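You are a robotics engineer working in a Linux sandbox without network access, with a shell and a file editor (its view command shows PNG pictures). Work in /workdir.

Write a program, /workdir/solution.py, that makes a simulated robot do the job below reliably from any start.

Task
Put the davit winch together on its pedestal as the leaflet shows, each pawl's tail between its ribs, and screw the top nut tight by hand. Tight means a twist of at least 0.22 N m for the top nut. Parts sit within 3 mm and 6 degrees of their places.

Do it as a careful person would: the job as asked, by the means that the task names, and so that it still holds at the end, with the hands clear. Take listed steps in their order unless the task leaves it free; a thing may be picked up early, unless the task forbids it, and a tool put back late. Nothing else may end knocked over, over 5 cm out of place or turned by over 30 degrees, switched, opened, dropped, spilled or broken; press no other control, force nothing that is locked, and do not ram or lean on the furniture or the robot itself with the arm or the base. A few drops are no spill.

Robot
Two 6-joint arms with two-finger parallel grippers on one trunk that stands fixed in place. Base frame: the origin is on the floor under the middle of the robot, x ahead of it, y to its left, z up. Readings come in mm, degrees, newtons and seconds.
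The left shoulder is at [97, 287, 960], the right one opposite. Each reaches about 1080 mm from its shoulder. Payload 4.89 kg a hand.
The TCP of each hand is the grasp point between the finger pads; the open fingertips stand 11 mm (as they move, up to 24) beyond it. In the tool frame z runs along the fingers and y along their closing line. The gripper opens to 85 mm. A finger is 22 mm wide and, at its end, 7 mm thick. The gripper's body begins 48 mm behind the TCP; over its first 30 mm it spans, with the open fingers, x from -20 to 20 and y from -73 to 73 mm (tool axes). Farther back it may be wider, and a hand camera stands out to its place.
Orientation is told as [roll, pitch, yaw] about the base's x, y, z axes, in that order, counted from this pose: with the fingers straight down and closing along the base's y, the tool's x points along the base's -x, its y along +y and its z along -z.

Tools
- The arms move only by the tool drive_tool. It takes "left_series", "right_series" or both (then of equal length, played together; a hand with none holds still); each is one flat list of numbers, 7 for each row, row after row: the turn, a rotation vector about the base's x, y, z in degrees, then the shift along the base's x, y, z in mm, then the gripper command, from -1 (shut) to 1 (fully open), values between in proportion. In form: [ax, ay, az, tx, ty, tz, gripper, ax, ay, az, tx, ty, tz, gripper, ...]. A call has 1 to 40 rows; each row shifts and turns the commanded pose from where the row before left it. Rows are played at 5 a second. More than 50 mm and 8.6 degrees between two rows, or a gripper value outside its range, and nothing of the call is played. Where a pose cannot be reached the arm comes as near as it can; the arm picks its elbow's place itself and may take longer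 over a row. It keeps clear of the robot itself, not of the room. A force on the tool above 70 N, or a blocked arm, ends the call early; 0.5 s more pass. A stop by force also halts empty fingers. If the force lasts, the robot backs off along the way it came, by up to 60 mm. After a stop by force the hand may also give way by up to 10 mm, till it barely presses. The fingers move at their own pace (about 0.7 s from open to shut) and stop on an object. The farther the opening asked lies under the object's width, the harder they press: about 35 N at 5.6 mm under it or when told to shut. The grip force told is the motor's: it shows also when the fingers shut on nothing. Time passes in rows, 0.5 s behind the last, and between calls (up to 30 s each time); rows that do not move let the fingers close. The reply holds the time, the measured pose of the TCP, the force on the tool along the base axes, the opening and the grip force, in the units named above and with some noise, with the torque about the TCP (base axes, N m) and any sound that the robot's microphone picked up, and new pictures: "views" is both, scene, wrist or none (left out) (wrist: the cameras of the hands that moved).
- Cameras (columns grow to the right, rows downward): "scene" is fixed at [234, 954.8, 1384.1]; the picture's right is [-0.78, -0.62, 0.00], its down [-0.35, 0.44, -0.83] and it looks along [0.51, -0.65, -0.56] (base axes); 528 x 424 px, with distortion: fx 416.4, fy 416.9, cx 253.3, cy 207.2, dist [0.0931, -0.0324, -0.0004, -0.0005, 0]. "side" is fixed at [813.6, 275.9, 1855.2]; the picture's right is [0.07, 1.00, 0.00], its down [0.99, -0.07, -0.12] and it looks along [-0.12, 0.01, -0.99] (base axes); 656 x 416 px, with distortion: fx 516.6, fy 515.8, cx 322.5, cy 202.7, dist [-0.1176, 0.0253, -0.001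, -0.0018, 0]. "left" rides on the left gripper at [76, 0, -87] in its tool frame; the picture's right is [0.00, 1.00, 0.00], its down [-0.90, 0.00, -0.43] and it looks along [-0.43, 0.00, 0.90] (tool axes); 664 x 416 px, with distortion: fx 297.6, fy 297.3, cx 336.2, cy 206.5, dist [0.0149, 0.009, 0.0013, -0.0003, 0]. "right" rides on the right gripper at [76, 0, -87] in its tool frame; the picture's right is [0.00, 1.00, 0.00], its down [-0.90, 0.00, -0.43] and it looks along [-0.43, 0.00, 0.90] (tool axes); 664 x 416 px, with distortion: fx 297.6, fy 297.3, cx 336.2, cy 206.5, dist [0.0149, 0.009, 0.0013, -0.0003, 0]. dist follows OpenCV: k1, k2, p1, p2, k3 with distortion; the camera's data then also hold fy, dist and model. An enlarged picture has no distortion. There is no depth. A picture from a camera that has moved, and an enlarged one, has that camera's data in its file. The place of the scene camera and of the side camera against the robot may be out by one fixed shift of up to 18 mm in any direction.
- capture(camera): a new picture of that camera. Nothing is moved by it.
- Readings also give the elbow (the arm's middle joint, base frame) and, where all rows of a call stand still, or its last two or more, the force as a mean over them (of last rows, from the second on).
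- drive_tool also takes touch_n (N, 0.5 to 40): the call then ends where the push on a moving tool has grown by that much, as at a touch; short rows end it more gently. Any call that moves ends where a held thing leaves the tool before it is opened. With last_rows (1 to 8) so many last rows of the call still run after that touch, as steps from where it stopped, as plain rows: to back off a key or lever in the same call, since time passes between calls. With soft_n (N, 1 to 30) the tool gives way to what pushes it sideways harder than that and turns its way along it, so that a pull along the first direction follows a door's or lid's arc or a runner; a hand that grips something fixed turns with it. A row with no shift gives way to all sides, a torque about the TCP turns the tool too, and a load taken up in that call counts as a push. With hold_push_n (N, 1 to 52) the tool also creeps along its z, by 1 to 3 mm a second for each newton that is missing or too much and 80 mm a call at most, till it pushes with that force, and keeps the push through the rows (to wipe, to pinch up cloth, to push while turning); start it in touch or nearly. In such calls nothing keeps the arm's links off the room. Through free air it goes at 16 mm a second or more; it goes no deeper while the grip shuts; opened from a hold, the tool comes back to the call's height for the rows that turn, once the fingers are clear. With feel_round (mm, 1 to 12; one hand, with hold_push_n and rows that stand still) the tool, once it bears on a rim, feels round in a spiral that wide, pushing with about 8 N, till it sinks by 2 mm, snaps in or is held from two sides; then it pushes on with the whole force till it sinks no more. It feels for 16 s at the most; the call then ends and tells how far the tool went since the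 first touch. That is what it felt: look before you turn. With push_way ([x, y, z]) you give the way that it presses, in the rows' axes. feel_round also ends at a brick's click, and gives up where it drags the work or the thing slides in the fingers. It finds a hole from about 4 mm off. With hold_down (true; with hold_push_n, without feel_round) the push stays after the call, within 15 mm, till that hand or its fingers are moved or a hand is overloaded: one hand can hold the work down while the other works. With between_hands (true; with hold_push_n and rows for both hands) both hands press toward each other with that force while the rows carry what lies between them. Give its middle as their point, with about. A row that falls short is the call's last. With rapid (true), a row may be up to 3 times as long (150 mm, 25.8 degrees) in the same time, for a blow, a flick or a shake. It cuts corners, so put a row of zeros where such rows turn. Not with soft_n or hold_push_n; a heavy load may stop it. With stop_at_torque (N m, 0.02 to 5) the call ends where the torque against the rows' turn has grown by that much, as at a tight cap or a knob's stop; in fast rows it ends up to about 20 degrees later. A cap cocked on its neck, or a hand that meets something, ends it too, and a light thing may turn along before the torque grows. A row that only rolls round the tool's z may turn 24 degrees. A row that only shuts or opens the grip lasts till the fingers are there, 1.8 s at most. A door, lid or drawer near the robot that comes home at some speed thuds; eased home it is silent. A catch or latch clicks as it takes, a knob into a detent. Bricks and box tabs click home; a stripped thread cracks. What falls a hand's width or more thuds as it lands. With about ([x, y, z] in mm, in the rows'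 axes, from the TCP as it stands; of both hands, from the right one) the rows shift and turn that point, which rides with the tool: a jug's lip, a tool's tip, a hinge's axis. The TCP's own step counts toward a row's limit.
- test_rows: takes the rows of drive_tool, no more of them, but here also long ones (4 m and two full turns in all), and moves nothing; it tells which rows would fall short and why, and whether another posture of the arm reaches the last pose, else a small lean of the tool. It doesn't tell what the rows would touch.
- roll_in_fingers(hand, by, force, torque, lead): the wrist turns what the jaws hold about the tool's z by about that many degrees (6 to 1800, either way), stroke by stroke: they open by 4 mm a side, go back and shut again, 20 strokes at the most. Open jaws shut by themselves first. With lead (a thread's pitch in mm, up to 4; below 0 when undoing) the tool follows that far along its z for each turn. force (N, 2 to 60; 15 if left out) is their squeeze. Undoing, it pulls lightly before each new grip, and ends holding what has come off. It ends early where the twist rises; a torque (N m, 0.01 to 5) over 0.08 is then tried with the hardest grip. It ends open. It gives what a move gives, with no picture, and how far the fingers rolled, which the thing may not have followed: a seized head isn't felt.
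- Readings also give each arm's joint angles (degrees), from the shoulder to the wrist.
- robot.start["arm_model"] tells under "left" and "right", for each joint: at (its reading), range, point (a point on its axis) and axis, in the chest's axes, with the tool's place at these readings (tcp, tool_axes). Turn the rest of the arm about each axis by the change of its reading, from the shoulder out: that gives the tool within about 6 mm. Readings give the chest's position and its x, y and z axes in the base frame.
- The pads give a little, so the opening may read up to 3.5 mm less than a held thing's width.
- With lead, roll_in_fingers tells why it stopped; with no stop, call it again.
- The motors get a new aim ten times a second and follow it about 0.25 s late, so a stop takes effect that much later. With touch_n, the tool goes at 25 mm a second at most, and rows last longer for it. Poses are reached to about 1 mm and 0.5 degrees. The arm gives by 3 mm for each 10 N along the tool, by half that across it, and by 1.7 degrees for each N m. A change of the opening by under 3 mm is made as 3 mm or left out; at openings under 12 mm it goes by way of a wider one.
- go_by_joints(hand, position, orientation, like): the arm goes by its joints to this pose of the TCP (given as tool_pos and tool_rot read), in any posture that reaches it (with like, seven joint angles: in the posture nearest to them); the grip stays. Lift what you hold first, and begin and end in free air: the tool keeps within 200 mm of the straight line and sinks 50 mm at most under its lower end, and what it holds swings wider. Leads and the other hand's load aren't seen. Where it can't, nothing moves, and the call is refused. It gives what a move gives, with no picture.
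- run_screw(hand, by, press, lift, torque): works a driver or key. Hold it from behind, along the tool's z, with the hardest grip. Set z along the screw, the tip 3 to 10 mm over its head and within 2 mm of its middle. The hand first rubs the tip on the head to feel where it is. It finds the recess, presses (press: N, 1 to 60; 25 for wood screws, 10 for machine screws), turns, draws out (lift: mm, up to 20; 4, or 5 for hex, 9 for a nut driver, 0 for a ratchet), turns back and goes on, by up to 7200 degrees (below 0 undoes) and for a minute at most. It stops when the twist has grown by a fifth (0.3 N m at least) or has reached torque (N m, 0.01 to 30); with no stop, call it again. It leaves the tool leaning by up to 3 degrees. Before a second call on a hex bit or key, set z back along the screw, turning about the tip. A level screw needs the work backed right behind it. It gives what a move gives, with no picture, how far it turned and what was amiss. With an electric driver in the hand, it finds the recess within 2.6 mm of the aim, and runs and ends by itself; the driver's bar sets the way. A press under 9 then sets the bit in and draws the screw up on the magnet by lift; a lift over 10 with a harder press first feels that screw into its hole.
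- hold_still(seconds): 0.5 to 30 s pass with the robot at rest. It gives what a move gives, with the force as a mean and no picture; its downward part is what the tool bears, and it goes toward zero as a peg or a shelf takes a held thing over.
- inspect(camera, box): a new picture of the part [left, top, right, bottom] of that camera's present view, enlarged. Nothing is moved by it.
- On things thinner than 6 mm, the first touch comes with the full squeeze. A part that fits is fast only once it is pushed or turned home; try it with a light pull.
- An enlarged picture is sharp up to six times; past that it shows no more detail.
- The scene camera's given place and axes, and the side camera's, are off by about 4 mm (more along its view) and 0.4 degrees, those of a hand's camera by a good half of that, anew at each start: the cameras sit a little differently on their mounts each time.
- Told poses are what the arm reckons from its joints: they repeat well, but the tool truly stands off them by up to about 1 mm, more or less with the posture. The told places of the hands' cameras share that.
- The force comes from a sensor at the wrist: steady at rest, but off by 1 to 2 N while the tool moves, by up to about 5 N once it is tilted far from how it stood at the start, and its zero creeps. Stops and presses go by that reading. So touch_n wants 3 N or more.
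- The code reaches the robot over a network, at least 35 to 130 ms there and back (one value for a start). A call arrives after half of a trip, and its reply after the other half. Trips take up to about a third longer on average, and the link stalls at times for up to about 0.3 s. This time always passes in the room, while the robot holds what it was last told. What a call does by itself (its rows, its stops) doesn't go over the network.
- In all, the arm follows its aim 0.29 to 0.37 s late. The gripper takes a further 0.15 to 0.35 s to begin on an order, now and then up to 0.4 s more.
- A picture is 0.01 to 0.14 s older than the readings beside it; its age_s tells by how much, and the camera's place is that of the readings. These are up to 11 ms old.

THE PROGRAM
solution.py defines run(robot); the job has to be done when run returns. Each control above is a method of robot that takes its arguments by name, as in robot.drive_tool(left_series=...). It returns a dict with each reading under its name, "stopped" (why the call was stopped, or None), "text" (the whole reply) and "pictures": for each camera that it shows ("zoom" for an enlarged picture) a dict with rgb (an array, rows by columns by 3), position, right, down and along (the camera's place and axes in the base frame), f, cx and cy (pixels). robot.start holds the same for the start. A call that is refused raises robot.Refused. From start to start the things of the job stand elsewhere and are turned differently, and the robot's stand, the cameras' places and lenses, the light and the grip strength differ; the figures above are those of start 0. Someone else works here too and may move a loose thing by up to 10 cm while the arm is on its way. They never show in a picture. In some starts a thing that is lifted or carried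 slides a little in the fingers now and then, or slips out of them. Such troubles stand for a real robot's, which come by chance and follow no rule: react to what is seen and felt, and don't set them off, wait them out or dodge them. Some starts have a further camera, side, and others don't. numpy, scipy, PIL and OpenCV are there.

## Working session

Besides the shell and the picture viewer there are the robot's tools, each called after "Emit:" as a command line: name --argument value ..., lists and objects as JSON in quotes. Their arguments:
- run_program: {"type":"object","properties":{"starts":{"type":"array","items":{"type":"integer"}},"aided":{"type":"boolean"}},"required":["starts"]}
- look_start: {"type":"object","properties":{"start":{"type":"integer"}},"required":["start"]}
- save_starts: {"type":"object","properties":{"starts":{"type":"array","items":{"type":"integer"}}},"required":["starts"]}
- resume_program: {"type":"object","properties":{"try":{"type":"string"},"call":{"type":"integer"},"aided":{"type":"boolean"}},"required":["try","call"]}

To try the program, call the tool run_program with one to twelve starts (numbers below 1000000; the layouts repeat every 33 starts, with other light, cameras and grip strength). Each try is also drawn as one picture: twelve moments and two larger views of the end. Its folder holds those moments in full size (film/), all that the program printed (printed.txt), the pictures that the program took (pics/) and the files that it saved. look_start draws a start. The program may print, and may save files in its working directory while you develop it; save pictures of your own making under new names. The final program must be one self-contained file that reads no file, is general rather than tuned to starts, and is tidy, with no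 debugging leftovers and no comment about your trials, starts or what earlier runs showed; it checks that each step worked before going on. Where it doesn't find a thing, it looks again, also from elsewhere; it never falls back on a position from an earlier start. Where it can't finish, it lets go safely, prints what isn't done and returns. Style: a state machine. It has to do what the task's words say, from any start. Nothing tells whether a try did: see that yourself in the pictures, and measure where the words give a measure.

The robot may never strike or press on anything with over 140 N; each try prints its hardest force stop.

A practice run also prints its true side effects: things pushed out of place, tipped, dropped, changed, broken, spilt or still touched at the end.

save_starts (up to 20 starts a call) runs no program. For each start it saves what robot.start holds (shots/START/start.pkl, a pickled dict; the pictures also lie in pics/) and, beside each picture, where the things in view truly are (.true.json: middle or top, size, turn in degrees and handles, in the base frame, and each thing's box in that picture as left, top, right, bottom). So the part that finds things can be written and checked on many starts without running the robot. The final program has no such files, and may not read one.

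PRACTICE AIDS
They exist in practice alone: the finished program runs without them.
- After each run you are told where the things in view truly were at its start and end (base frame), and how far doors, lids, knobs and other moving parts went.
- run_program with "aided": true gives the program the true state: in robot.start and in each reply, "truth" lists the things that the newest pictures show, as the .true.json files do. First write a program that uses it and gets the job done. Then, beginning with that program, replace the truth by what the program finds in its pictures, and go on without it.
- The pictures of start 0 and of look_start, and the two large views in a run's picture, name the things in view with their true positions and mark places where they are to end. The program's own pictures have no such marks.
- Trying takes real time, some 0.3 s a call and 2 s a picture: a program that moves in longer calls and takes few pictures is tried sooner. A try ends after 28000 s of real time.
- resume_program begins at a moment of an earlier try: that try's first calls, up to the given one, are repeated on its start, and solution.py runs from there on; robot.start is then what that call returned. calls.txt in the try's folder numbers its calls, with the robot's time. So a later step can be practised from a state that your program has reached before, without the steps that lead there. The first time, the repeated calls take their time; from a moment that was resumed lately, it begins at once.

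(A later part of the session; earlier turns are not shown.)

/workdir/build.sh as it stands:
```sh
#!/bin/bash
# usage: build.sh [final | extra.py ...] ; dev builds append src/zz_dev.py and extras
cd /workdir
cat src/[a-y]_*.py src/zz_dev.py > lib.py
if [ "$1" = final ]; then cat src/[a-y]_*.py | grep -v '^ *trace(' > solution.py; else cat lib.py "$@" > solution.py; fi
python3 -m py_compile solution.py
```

```bash
cd /workdir && ls && wc -l src/*.py && ls runs | tail -20
```

```text
__pycache__
build.sh
lib.py
pics
runs
shots
solution.py
src
start0
tools
v
   219 src/a_geometry.py
   270 src/b_parts.py
   259 src/c_vision.py
   223 src/d_robot.py
   309 src/e_site.py
   249 src/f_plan.py
   552 src/g_job.py
   142 src/zz_dev.py
  2223 total
034_start45
034_start46
034_start47
034_start48
034_start49
034_start51
034_start52
034_start55
034_start56
035_start70
035_start74
035_start77
035_start78
036_start70
037_start103
037_start112
037_start113
037_start114
037_start115
037_start117
```

```bash
cd /workdir && cat src/g_job.py
```

```text
# ----------------------------------------------------------------------------- the state machine

CRUISE = 85.0
HOME = 2.7
STROKE = 150.0
PATIENCE = 11


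class State(Enum):
    FIND_PEDESTAL = auto()
    CALIBRATE = auto()
    SURVEY = auto()
    CHOOSE = auto()
    SEARCH = auto()
    INSPECT = auto()
    APPROACH = auto()
    GRASP = auto()
    RELAY = auto()
    ALIGN = auto()
    INSERT = auto()
    RELEASE = auto()
    VERIFY = auto()
    PRESS = auto()
    TIGHTEN = auto()
    REVIEW = auto()
    STRAIGHTEN = auto()
    RECOVER = auto()
    RELOCATE = auto()
    FINISH = auto()
    DONE = auto()


def sits(pose, seat, within):
    """Whether a part is centred and level on a seat, and no farther above it than so much."""
    off = pose.minus(seat)
    return math.hypot(*off[:2]) < 2 and abs(off[2]) < within and math.hypot(*off[3:5]) < 5


class Job:
    """The states of the job. Each method named after a state does its work and names the next."""

    def __init__(self, robot):
        self.robot = robot
        self.arms = [Arm(robot, "left"), Arm(robot, "right")]
        self.todo, self.failures, self.presses = list(STEPS), 0, 0
        self.site = self.part = self.grip = self.target = self.last_seen = None
        self.arm, self.glimpses, self.failed_in, self.askew = self.arms[0], [], None, 0.0
        self.carrying = self.snug = self.finished = False

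    @property
    def step(self):
        return self.todo[0]

    @property
    def usable_arms(self):
        return [arm for arm in self.arms if arm.calibrated]

    @property
    def missing(self):
        """The kinds of the parts that are still needed and haven't been found."""
        return list((Counter(step.kind for step in self.todo) - Counter(p.kind for p in self.site.loose)).elements())

    def nearest_arms(self, point):
        return sorted(self.usable_arms or self.arms, key=lambda arm: np.linalg.norm(point - arm.base))

    def park(self, arm):
        rest = Pose(arm.base + (360, arm.side * 80, 140), FINGERS_DOWN)
        if np.linalg.norm(arm.tool.t - rest.t) > 20:
            arm.move(*route(arm, rest, self.site.relief(blanket=CRUISE)))

    def travel(self, arm, goal, load=()):
        """Move an arm over the bench to a goal, once the other one is out of its way."""
        self.park(next(other for other in self.arms if other is not arm))
        far = np.linalg.norm((goal.t - arm.tool.t)[:2]) > 100
        arm.move(*route(arm, goal, self.site.relief(blanket=RAIL if load else CRUISE * far), load))

    def look(self, arms, points, distance, dislike, frame=None):
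        """A picture of the points by the first of the arms that can get a view, or None."""
        for arm in arms:
            pose = viewpoint(arm, self.site, points, distance, dislike)
            if pose:
                self.travel(arm, pose)
                return arm.photograph(points if frame is None else frame)
        return None

    def look_down(self, middle, dislike):
        return self.look(self.nearest_arms(middle), middle + hoop(60), 330, dislike, middle + hoop(155))

    def find_pedestal(self):
        views = [View(picture) for picture in self.robot.start["pictures"].values()]
        for guess, angle in itertools.product(pedestal_guesses(views), (10, 30)):
            self.site = Site(Pose(guess), blanket=280)
            view = self.look(self.nearest_arms(guess), guess + hoop(120, 20), 400, slant(angle))
            fit = view and recognise_pedestal(view, self.site, 60)
            if fit:
                self.site = Site(fit.pose, blanket=110)
                return State.CALIBRATE
        raise Trouble("the pedestal wasn't found")

    def calibrate(self):
        """Find how each hand's camera truly sits, by looking at the pedestal from several sides."""
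        site, doubt = self.site, spread(8, 3)
        points = site.pedestal @ np.vstack([hoop(62, FLANGE), hoop(16, COLUMN_TOP)])
        frame = site.pedestal @ np.vstack([hoop(90, 13), hoop(20, COLUMN_TOP)])
        for arm in self.nearest_arms(site.pedestal.t):
            views, fits = [], []

            def dislike(sight, t, R):
                apart = np.min([np.full(len(R), 100.0)] + [turn_between(R, view.tool.R) for view in views], 0)
                fingers = slant(25, [view.tool.R[:, 2] for view in views])(R[..., 2], t, R)
                return 0.3 * slant(30)(sight, t, R) + 0.6 * fingers - apart / 40
            for _ in range(5):
                view = self.look([arm], points, 230, dislike, frame)
                fit = view and view.locate(site.assembly, Fit(site.pedestal, spread(8, 3)), 12, span=150)
                trace(arm.name, fit and (fit.support, fit.pose.minus(site.pedestal)))
                if fit and fit.support > 0.45:
                    views.append(view)
                    fits.append(fit)
            if len(fits) >= 3:
                arm.mount, pedestal = hand_eye(views, fits, arm.mount, Fit(site.pedestal, doubt))
                site.pedestal = site.pedestal if self.usable_arms else pedestal
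                arm.calibrated, doubt = True, spread(0.7, 0.2)
                trace(arm.name, arm.mount.t, pedestal.t, pedestal.yaw)
        if not self.usable_arms:
            raise Trouble("no camera could be calibrated")
        return State.SURVEY

    def survey(self):
        site = self.site
        places = [(x * way, y) for y, way in ((-380, -1), (-160, 1), (160, -1), (380, 1)) for x in (-105, 105)]
        views = list(filter(None, (self.look_down(site.bench @ (*place, BOARD), slant(0)) for place in places)))
        site.fit_bench(views)
        site.spot(views, self.missing)
        site.blanket = 0.0
        trace([(p.kind.name, (site.bench.inverse() @ p.fit.pose.t).round(), round(p.fit.support, 2)) for p in site.loose])
        return State.CHOOSE

    def choose(self):
        """Of the parts that suit the next step, take the one with the easiest grip."""
        if not self.todo:
            return State.TIGHTEN
        options = [(part, plan_grip(self.usable_arms, self.site, part, self.step))
                   for part in self.site.loose if part.kind is self.step.kind]
        if not options:
            self.last_seen = self.site.pedestal.t
            return State.SEARCH
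        self.part, self.grip = min(options, key=lambda option: (not option[0].fallen, option[1].cost if option[1] else np.inf))
        return State.INSPECT

    def lookouts(self):
        """Pictures round the place where a part was last seen, and then of the whole bench."""
        sights = []
        for angle in (0, 30, 30):
            view = self.look_down(self.last_seen, slant(angle, sights))
            if view:
                sights.append(view.pose.R[:, 2])
                yield view
        places = [self.site.bench @ (x, y, BOARD) for x in (-105, 105) for y in (-560, -380, -190, 0, 190, 380, 560)]
        for place in sorted(places, key=lambda place: np.linalg.norm(place - self.last_seen)):
            yield from filter(None, [self.look_down(place, slant(0))])

    def search(self):
        """Find a part that was moved or has fallen. If it is nowhere, it may have dropped onto its seat."""
        kind, views = self.step.kind, []
        lacking = self.missing.count(kind)
        for view in self.lookouts():
            views.append(view)
            self.site.spot([view], [kind], 0.55, fallen=True)
            if len(views) == 3 and self.missing.count(kind) == lacking:
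                self.site.spot(views, [kind], 0.35, fallen=True)
            if self.missing.count(kind) < lacking:
                return State.CHOOSE
        self.site.spot(views, [kind], 0.2, fallen=True)
        return State.CHOOSE if self.missing.count(kind) < lacking else State.VERIFY

    def forget(self, part):
        """Have a part searched for anew; a place that a search came up with isn't tried twice."""
        self.site.loose.remove(part)
        self.site.mistaken += [part] * part.fallen
        self.last_seen = part.fit.pose @ part.kind.centre

    def distrust(self, part):
        """Give up a troublesome find unless its last picture was beyond doubt."""
        if part.fit.support < 0.7:
            self.forget(part)

    def hover_pose(self):
        grip = self.grip
        return (grip.source @ grip.hold).shifted(grip.source.R @ way_in(self.part.kind, grip.hold.R) + HOVER * UP)

    def inspect(self):
        """Measure the part and its neighbours, from another side than the hand will come from."""
        site, part, kind = self.site, self.part, self.part.kind
        middle = part.fit.pose @ kind.centre
        arms, later = self.nearest_arms(middle), []
        if self.grip:
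            arms, later = [self.grip.arm, *arms], [unit(middle - (self.hover_pose() @ self.grip.arm.mount).t)]
        top = hoop(kind.radius + 1, (part.fit.pose @ kind.hull)[:, 2].max() + 1) + middle * (1, 1, 0)
        frame = np.vstack([part.fit.pose @ kind.hull, middle + hoop(kind.radius + 42)])
        view = self.look(arms, top, 150 + 2 * kind.extent, slant((25, 10, 40)[self.failures % 3], later), frame)
        self.glimpses = recognise(view, part, 14, site.bodies(but=part)) if view else []
        trace([(round(f.support, 2), f.pose @ kind.centre - middle, f.pose.tilt) for f in self.glimpses[:3]])
        if not self.glimpses:
            self.forget(part)
            raise Trouble(f"the {kind.name} isn't where it was")
        part.fit = self.glimpses[0]
        for other in site.loose:
            if other is not part and math.dist(other.fit.pose.t[:2], middle[:2]) < kind.radius + other.kind.radius + 30:
                other.fit = next(iter(recognise(view, other, 8, site.bodies(but=other))), other.fit)
        return State.APPROACH

    def hover(self):
        """Plan the grip and bring the open fingers over the part."""
        task = self.usable_arms, self.site, self.part, self.step
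        self.grip = plan_grip(*task) or plan_relay(*task)
        if not self.grip:
            self.distrust(self.part)
            raise Trouble(f"there is no way to grip the {self.part.kind.name}")
        self.arm, goal = self.grip.arm, self.hover_pose()
        trace(self.arm.name, "lean", math.degrees(math.asin(self.grip.hold.R[2, 0])), "cost", self.grip.cost, "drop", self.grip.drop, "relay" * (self.grip.step is not self.step))
        self.arm.set_opening(gap(self.part.kind, 4.5))
        if np.linalg.norm(goal.minus(self.arm.tool)) > 12:
            self.travel(self.arm, goal)
        return self.arm

    def approach(self):
        """From just above, measure the part again; the two pictures have to agree."""
        arm, part, kind = self.hover(), self.part, self.part.kind
        view = arm.photograph(np.vstack([part.fit.pose @ kind.hull, part.fit.pose @ kind.centre + hoop(kind.size + 8)]))
        fit = confirmed(view, kind, self.glimpses, self.site.bodies(but=part))
        if not fit:
            self.distrust(part)
            raise Trouble(f"two pictures of the {kind.name} disagree")
        part.fit = fit
        trace("at", self.site.bench.inverse() @ fit.pose.t, "tilt", fit.pose.tilt)
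        return State.GRASP

    def in_fingers(self):
        return -4.5 < self.arm.width - self.part.kind.width < 1.5

    def check_hold(self):
        if not self.in_fingers():
            raise Trouble(f"the {self.part.kind.name} isn't in the fingers")

    def grasp(self):
        """Lower the fingers round the part, ready to stop at a touch; shut them and lift."""
        arm, kind = self.hover(), self.part.kind
        goal, above = self.grip.source @ self.grip.hold, self.hover_pose()
        entry = above.raised(-HOVER)
        if np.linalg.norm(entry.t - goal.t) > 1:
            arm.settle(above, 0.4)
        arm.creep((above.raised(-10), 25), (entry.raised(22), 25), (entry, 15), (goal, 15))
        trace("miss", goal.minus(arm.tool), arm.reading("wrist_force"), arm.reply["stopped"])
        if np.linalg.norm(goal.t - arm.tool.t) > 2.5:
            raise Trouble(f"the fingers met something on their way to the {kind.name}")
        arm.set_opening(kind.width - 8)
        trace("width", arm.width, arm.reading("finger_force"), arm.reading("wrist_force"))
        self.check_hold()
        self.grip.hold, self.carrying = self.grip.source.inverse() @ arm.tool, True
        self.site.loose.remove(self.part)
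        arm.move(arm.tool.raised(25), speed=50)
        trace("width", arm.width, arm.reading("wrist_force"))
        self.check_hold()
        return State.ALIGN if self.grip.step is self.step else State.RELAY

    def carry(self, goal, points):
        """Bring the held part to a tool pose, and see there how it lies in the fingers; the picture and the part's pose."""
        arm, kind, grip = self.arm, self.part.kind, self.grip
        self.travel(arm, goal, [grip.hold.inverse() @ kind.hull])
        self.check_hold()
        expected = arm.tool @ grip.hold.inverse()
        view = arm.photograph(np.vstack([expected @ kind.hull, points]))
        held = recognise_held(view, kind, expected, self.site.screens())
        trace("held", held.support, held.seen_from(arm.tool).pose.minus(arm.tool.inverse() @ expected), np.diag(held.cov) ** 0.5)
        if held.support < 0.45:
            raise Trouble(f"the {kind.name} wasn't seen in the fingers")
        grip.hold = held.pose.inverse() @ arm.tool
        return view, held.pose

    def let_go(self):
        arm, kind = self.arm, self.part.kind
        arm.set_opening(gap(kind, 3))
        self.carrying = False
        clear = arm.tool.raised(1).shifted(way_in(kind, arm.tool.R))
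        arm.move(clear, clear.raised(25), speed=50)

    def put_down(self, rest):
        """Set the held part down at a pose on the bench, by touch."""
        arm, grip, kind = self.arm, self.grip, self.part.kind
        self.travel(arm, (rest @ grip.hold).raised(30), [grip.hold.inverse() @ kind.hull])
        arm.creep(((rest @ grip.hold).raised(8), 25), ((rest @ grip.hold).raised(-2), 8), touch=4)
        self.let_go()
        self.site.loose.append(Part(kind, Fit(rest, spread(6, 15)), fallen=rest.tilt > 25))

    def relay(self):
        """No grip suits both the part's place and its seat: stand it on a board, to be gripped anew."""
        grip = self.grip
        rest = self.site.pedestal @ grip.step.seat @ placed(0, 0, 0, grip.spin)
        self.carry((rest @ grip.hold).raised(35), rest @ hoop(self.part.kind.radius))
        self.put_down(rest)
        self.failures += 1
        return State.CHOOSE

    def align(self):
        """Measure the held part and its guide in one picture, and bring the one over the other."""
        site, step, grip = self.site, self.step, self.grip
        arm, kind, seat = self.arm, step.kind, site.pedestal @ step.seat
        guide = seat @ np.vstack([step.mouth, hoop(kind.bore + 16, step.mouth[0, 2] - 5)])
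        view, held = self.carry(standoff(site, step, grip), guide)
        self.target = site.sighted_seat(view, step, [(kind.shape, held)])
        trace("seat", self.target.minus(seat))
        if kind.round:
            self.target = Pose(self.target.t, held.levelled().R)
        grip.spin = wrap(self.target.yaw - seat.yaw)
        if np.linalg.norm(self.target.minus(held)[3:]) > 4:
            if not still_suits(site, grip):
                self.put_down(grip.source)
            raise Trouble(f"the {kind.name} has swung in the fingers")
        arm.move((self.target @ grip.hold).raised(step.clear + 12), speed=100)
        return State.INSERT

    def lower(self, home, mouth):
        """Lower the held part till it touches something, slowly at its guide's mouth; push it on if it binds there."""
        arm, start = self.arm, self.arm.tool
        height = start.t[2] - home.t[2]
        legs = ((mouth - 4, 5), (4, 25), (0 if self.grip.drop else -1.5, 6))
        arm.creep(*((start.raised(z - height), speed) for z, speed in legs if z < height), touch=4)
        trace("short", start.t - home.t, arm.tool.minus(home), arm.reading("wrist_force"), str(arm.reply["stopped"])[:20])
        height = arm.tool.t[2] - home.t[2]
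        if HOME < height < mouth - 0.7:
            arm.creep((arm.tool.raised(-height - self.step.push / 2), 12), touch=self.step.push)
            trace("pressed", arm.tool.minus(home), arm.reading("wrist_force"), str(arm.reply["stopped"])[:20])
        self.check_hold()

    def insert(self):
        """Lower the part by touch. Where it bears on a rim, lift it and try beside the lowest touch so far."""
        step, grip = self.step, self.grip
        arm, rest = self.arm, grip.drop + step.thread
        home, mouth = (self.target @ grip.hold).raised(rest), step.travel - rest
        entering = grip.hold.inverse() @ (0, 0, step.kind.hull[:, 2].min() * step.kind.round)
        if step.clear > step.travel:
            arm.creep((home.raised(mouth + 8), 25))
        aim, lowest = (mouth + 3) * UP, np.inf * np.ones(3)
        for attempt in range(6):
            arm.settle(home.shifted(aim), step.play, entering)
            start = arm.tool.t - home.t
            self.lower(home, mouth)
            touch = arm.tool.t - home.t
            if touch[2] < HOME or attempt and touch[2] < min(2 * HOME, mouth / 3):
                return State.RELEASE
            lowest, slide = min(lowest, touch, key=lambda point: point[2]), (touch - start) * (1, 1, 0)
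            way = unit(slide) if lowest is touch and np.linalg.norm(slide) > 0.4 else about_z(137 * attempt)[:, 0]
            beside = lowest + 0.8 * way if touch[2] > mouth - 5 else 0.5 * about_z(137 * attempt)[:, 0] * attempt ** 0.5
            aim = np.r_[beside[:2], touch[2] + 3]
        raise Trouble(f"the {step.kind.name} didn't go home")

    def release(self):
        self.let_go()
        self.presses = 0
        return State.VERIFY

    def seen_near(self, kind, seat):
        """Note the pose of a part on or near its seat, in the pedestal's frame; in doubt, from up to three pictures."""
        site, sights, fits = self.site, [], []
        site.seated = [(other, pose) for other, pose in site.seated if other is not kind or math.dist(pose.t, seat.t) > 20]
        where = site.pedestal @ seat
        points, frame = where @ hoop(kind.extent, kind.height + 0.5), where @ np.vstack([kind.hull, hoop(kind.extent + 25)])
        for angle in (45, 30, 55):
            view = self.look([self.arm, *self.usable_arms], points, 150 + kind.extent, slant(angle, sights), frame)
            if view:
                sights.append(view.pose.R[:, 2])
                fit = site.sighted_part(view, kind, where)
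                trace("sits", fit.support, fit.pose.minus(seat))
                fits += [fit.loosened(0.3, 0.5)] * bool(fit.support > 0.5)
                if fits and sits(reduce(Fit.fused, fits).pose, seat, 1.5):
                    break
        if not fits:
            self.last_seen = where.t
            raise Trouble(f"the {kind.name} isn't on its seat")
        site.seated.append((kind, reduce(Fit.fused, fits).pose))
        return site.seated[-1][1]

    def verify(self):
        """See that the part sits in its place. One that doesn't is pressed home, or else taken up again."""
        site, step = self.site, self.step
        kind, seat = step.kind, step.seat.raised(step.thread)
        pose = self.seen_near(kind, seat)
        turned_right = kind.round or abs(pose.minus(seat)[5]) < 5
        if turned_right and sits(pose, seat, 2.6 if self.presses or step.thread else 1.5):
            self.todo.pop(0)
            self.failures, self.presses, site.mistaken = 0, 0, []
            return State.CHOOSE
        if turned_right and self.presses < 2 and not step.thread:
            return State.PRESS
        site.seated.pop()
        site.loose.append(Part(kind, Fit(site.pedestal @ pose, spread(2, 5)), fallen=True))
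        raise Trouble(f"the {kind.name} doesn't sit right")

    def reach_down(self, goal, opening):
        """Lower the open fingers onto the winch, to a tool pose that a last picture of it puts right."""
        arm, site = self.arm, self.site
        arm.set_opening(opening)
        self.travel(arm, goal.raised(HOVER))
        view = arm.photograph(site.pedestal @ np.vstack([hoop(60, FLANGE), hoop(45, COLUMN_TOP)]))
        goal = Pose(site.sighted_pedestal(view, []) @ (site.pedestal.inverse() @ goal.t), goal.R)
        arm.creep((goal.raised(HOVER - 10), 25), (goal, 20))
        if np.linalg.norm(goal.t - arm.tool.t) > 2.5:
            raise Trouble("the fingers met something on their way down to the winch")
        return goal

    def press(self):
        """Push a part that has stuck short of its seat home with the fingertips."""
        site, (kind, pose) = self.site, self.site.seated[-1]
        self.presses += 1
        opening, short = 2 * kind.bore + 3, pose.t[2] - self.step.seat.t[2]
        top = site.pedestal @ self.step.seat @ (0, 0, kind.height)
        self.arm, home = plan_press(self.usable_arms, site.relief(but=pose), top, opening)
        home = self.reach_down(home.raised(short + 6), opening).raised(-short - 6)
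        self.arm.creep((home.raised(-20), 12), touch=25 + 7 * self.presses)
        trace("pressed", self.arm.tool.minus(home), self.arm.reading("wrist_force"), str(self.arm.reply["stopped"])[:20])
        self.arm.drive(self.arm.rows([(home.raised(HOVER), 60)]))
        return State.VERIFY

    def wring(self):
        """Give the snug nut a brisk turn, in which the pads may slip, and then feel by steps how it resists."""
        arm, twists = self.arm, []
        arm.screw(arm.roll + 80, 115)
        for _ in range(8):
            arm.screw(arm.roll + 6, 40)
            twists.append(arm.reading("moment")[2])
            trace("turned", arm.roll, twists[-1], arm.width, arm.reading("wrist_force"))
            if twists[-1] > 1.7 * TIGHT:
                break
        return max(twists)

    def tighten(self):
        """Screw the nut down, stroke by stroke, until it bears well over the twist that is asked for."""
        arm, pedestal = self.arm, self.site.pedestal
        point = pedestal @ (NUT_SEAT.t + (4.5 + fingertip(NUT.width)) * UP)
        start = self.reach_down(arm.upright(point, -STROKE), gap(NUT, 4.5))
        for _ in range(10):
            unloaded, twist = arm.reading("moment")[2], 0.0
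            arm.set_opening(NUT.width - 9)
            if abs(arm.width - NUT.width) > 4.5:
                raise Trouble("the top nut isn't in the fingers")
            if self.snug:
                twist = self.wring() - unloaded
                self.snug = twist > TIGHT / 2
            else:
                self.snug = arm.screw(STROKE, 60, stop_at_torque=0.2)
                trace("brisk", arm.roll, arm.width, arm.reading("wrist_force"), arm.reading("moment"), self.snug)
            arm.set_opening(gap(NUT, 4.5))
            if twist > 1.4 * TIGHT:
                print(f"The top nut bears a twist of {twist:.2f} N m.")
                arm.move(arm.tool.raised(30), speed=60)
                return State.REVIEW
            arm.screw(-STROKE, 115)
            arm.move(start)
        raise Trouble("the top nut turns without getting tight")

    def review(self):
        """See that the nut is down, and where it has left the feeder arm."""
        for kind, seat in ((NUT, NUT_SEAT), (FEEDER, FEEDER_SEAT)):
            pose = self.seen_near(kind, seat)
            if not sits(pose, seat, 2.8):
                raise Trouble(f"the {kind.name} doesn't sit right")
        self.askew = pose.minus(FEEDER_SEAT)[5]
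        self.finished = abs(self.askew) < 4.5
        return State.FINISH if self.finished else State.STRAIGHTEN

    def straighten(self):
        """Shut the fingers on the feeder's arm where it should be, a little against the nut's drag."""
        arm, pedestal = self.arm, self.site.pedestal
        self.failures += 1
        aim = FEEDER_SEAT @ placed(0, 0, 0, np.clip(-self.askew / 2, 0, 6))
        goals = [pedestal @ aim @ Pose((44, 0, fingertip(18) - 2.5), hand_turn(yaw, 0)) for yaw in (0, 180)]
        self.reach_down(min(goals, key=lambda goal: abs(arm.posture(goal.t, goal.R)[1])), 62)
        for opening in (40, 32, 26, 21, 13):
            arm.set_opening(opening)
        arm.drive([arm.tool] * 5)
        trace("pinched", arm.width, arm.reading("wrist_force"), arm.reading("moment"))
        arm.set_opening(30)
        arm.move(arm.tool.raised(30), speed=60)
        return State.TIGHTEN

    def recover(self):
        """After some trouble: get clear, and go on from what the fingers and the pictures tell."""
        self.failures += 1
        if self.failed_in in (State.FIND_PEDESTAL, State.CALIBRATE, State.SURVEY):
            return State.SURVEY if self.usable_arms and self.failures < 2 else State.FIND_PEDESTAL
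        arm, site = self.arm, self.site
        if self.carrying and self.in_fingers():
            if self.failed_in is State.INSERT:
                arm.move(arm.tool.raised(8), speed=20)
            if self.failures % 4 and self.failed_in is not State.RECOVER:
                return State.ALIGN if self.grip.step is self.step else State.RELAY
            self.put_down(self.grip.source)
        kind = self.step.kind if self.todo else NUT
        arm.set_opening(max(arm.opening, gap(kind, 3)))
        if self.carrying:
            self.carrying, self.last_seen = False, np.r_[arm.tool.t[:2], site.pedestal.t[2] + BOARD]
            if math.dist((arm.tool @ self.grip.hold.inverse()).t[:2], (site.pedestal @ self.step.seat).t[:2]) < 5:
                return State.VERIFY
        if site.lost:
            return State.RELOCATE
        if self.failed_in is State.PRESS:
            return State.VERIFY
        return State.SEARCH if self.todo and kind in self.missing else State.CHOOSE

    def relocate(self):
        """Find the pedestal again, in case it was shifted."""
        site, middle = self.site, self.site.pedestal.t
        view = self.look(self.nearest_arms(middle), middle + hoop(200, 20), 400, slant(10 + 15 * (self.failures % 3)))
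        fit = view and recognise_pedestal(view, site, 110)
        if not fit:
            raise Trouble("the pedestal wasn't found again")
        prior = Fit(placed(*fit.pose.t[:2], middle[2], fit.pose.yaw), spread((5, 5, 0.1), (0.02, 0.02, 2)))
        site.pedestal, site.seen_by, site.lost = view.locate(site.assembly, prior, 8, span=120).pose, {}, False
        return State.VERIFY if self.failed_in in (State.VERIFY, State.PRESS) else State.CHOOSE

    def finish(self):
        """Put down what is held, take the hands away, and tell what isn't done."""
        with suppress(Trouble, self.robot.Refused):
            if self.carrying:
                self.put_down(self.grip.source)
        for arm in self.arms if self.site else ():
            with suppress(Trouble, self.robot.Refused):
                if arm is self.arm and self.part:
                    arm.set_opening(max(arm.opening, gap(self.part.kind, 3)))
                self.park(arm)
        if self.finished:
            print("The winch is together and its top nut is tight.")
        else:
            print("Not done:", ", ".join([f"seat the {step.kind.name}" for step in self.todo]
                                         + ["tighten the top nut with the feeder arm straight"]))
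        return State.DONE

    def advance(self, state):
        if self.failures > PATIENCE:
            state = State.FINISH
        try:
            return getattr(self, state.name.lower())()
        except (Trouble, self.robot.Refused) as trouble:
            print(f"{state.name}: {trouble}")
            self.failed_in = state
            return State.RECOVER


def run(robot):
    job, state = Job(robot), State.FIND_PEDESTAL
    while state is not State.DONE:
        state = job.advance(state)
```

```bash
cd /workdir && cat tools/t14.py; cat tools/ev1.py; cat tools/rp.py
```

```text
import sys,time; sys.path.insert(0,'/workdir/tools')
from rp import *
job,st,r=job_at('037_start115',310,'APPROACH'); site,part,kind=job.site,job.part,job.part.kind
B=site.bench.inverse()@part.fit.pose; print(B.t,B.R[:,2],'low',(B@kind.hull)[:,2].min())
print('boards',[(site.bench.inverse()@b).t for b in site.boards])
def count(relief):
    n=0; yaws=YAWS; L=[]
    for cost,hold in holds(kind):
        t,R=about_z(yaws)@hold.t,about_z(yaws)@hold.R
        at,*ly=tightness(relief,kind,part.fit.pose,t,R,gap(kind,4.5))
        ok=np.isfinite(at)
        if ok.any():
            s=[np.isfinite(at+strain(a,relief,*ly,60)).sum() for a in job.arms]
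            seat=np.isfinite(seating(relief,site.pedestal@job.step.seat,kind,t,R)[0]).sum()
            L.append((round(math.degrees(math.asin(hold.R[2,0]))),round(float((hold@hand_points(84)[0])[:,2].min()),1),yaws[ok].tolist(),s,seat))
    return L
print(len(holds(kind)),count(site.relief(but=part)))
import lib
b=[x for x in site.bodies(but=part) if x[0] is not LEAFLET]
for l in count(Relief(site.pedestal.t,b)): print('no leaflet',l)
import sys,time; sys.path.insert(0,'/workdir/tools')
from cases import *
only=sys.argv[1:] 
res={}
for run,call,name,view,part,others in loadall('/tmp/drum.pkl' if only==['drum'] else '/tmp/insp.pkl'):
    if only and name not in only: continue
    t0=time.process_time(); F=recognise(view,part,14,others)
    res.setdefault(name,[]).append((F[0].support if F else 0,run,call,time.process_time()-t0,part.fallen))
for name,L in res.items():
    s=np.array([x[0] for x in L]); print(name,len(L),'median %.2f'%np.median(s),'cpu %.1f'%np.mean([x[3] for x in L]),'weak:',[(round(float(a),2),b[:3]+b[9:],c)+(('F',) if f else ()) for a,b,c,_,f in sorted(L) if a<0.7])
# usage: rp.py RUN CALL NSTATES [cols] : replay states from a call, draw the fits -> v/rp.png
from viz import *
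import lib
def states(run):
    f=open(f'/workdir/runs/{run}/states.pkl','rb'); L=[]
    while True:
        try: L.append(pickle.load(f))
        except Exception: return L
_logs={}
def job_at(run,call,name=None):
    e=[e for e in states(run) if e[0]==call and name in (None,e[2])][0]
    r=_logs.get(run) or Replay(run); _logs.clear(); _logs[run]=r; r.count=e[1]
    return thaw(e[4],r),State[e[2]],r
VIEWS=[]
_ph=Arm.photograph
def ph(s,*a,**k):
    v=_ph(s,*a,**k); v.items={}; v.call=s.robot.count; VIEWS.append(v); return v
Arm.photograph=ph
_refine,_fits=View.refine,View.fits
def key(body,prior): return (id(body[0][0]),tuple((prior.pose.t/12).round()))
def refine(s,body,start,prior,others=(),*a,**k):
    f=_refine(s,body,start,prior,others,*a,**k)
    if hasattr(s,'items'): s.items[key(body,prior)]=(body,f,others)
    return f
def fits(s,body,prior,reach,guesses=(),others=(),*a,**k):
    F=_fits(s,body,prior,reach,guesses,others,*a,**k)
    if hasattr(s,'items'): s.items[key(body,prior)]=(body,F[0],others)
    return F
View.refine,View.fits=refine,fits
def sheet(cols=2,out='/workdir/v/rp.png',plain=False):
    ims=[]
    for v in VIEWS:
        if plain: ims.append(draw(v,[],str(v.call)))
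        ims.append(draw(v,[(b,f.pose,o) for b,f,o in v.items.values()],'%d '%v.call+' '.join('%.2f'%f.support for b,f,o in v.items.values())))
    cv2.imwrite(out,tile(ims,cols,664,416))
if __name__=='__main__':
    job,st,r=job_at(sys.argv[1],int(sys.argv[2]))
    try:
        for _ in range(int(sys.argv[3])):
            print(r.count,st.name); st=job.advance(st)
            if st is State.DONE: break
    except Diverged as e: print('diverged',e)
    sheet(int(sys.argv[4]) if len(sys.argv)>4 else 2,plain=len(sys.argv)>5)
```

```bash
cd /workdir && ./build.sh && (OMP_NUM_THREADS=1 python3 tools/t14.py 2>&1 | cut -c1-400 | head -8 & OMP_NUM_THREADS=1 timeout 500 python3 tools/ev1.py 2>&1 | cut -c1-600; wait)
```

```text
[122.41 183.46  15.11] [0.33 0.   0.94] low 1.34674169520963
boards [array([ -0.  , 250.1 ,   0.03]), array([  -0.  , -250.1 ,   -0.03])]
56 [(20, -3.0, [165.0], [np.int64(0), np.int64(0)], np.int64(24)), (20, -3.0, [165.0], [np.int64(0), np.int64(0)], np.int64(24)), (10, 0.3, [225.0], [np.int64(0), np.int64(0)], np.int64(24)), (20, -1.0, [165.0, 180.0, 195.0], [np.int64(1), np.int64(0)], np.int64(24)), (30, -3.0, [165.0], [np.int64(0), np.int64(0)], np.int64(24)), (20, -1.0, [165.0, 180.0], [np.int64(0), np.int64(0)], np.int64(24))
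no leaflet (20, -3.0, [165.0], [np.int64(0), np.int64(0)], np.int64(24))
no leaflet (10, -1.0, [165.0], [np.int64(0), np.int64(0)], np.int64(24))
no leaflet (10, -1.0, [165.0], [np.int64(0), np.int64(0)], np.int64(24))
no leaflet (20, -3.0, [165.0], [np.int64(0), np.int64(0)], np.int64(24))
no leaflet (0, 1.2, [0.0, 135.0, 150.0, 180.0, 225.0], [np.int64(0), np.int64(0)], np.int64(24))
```

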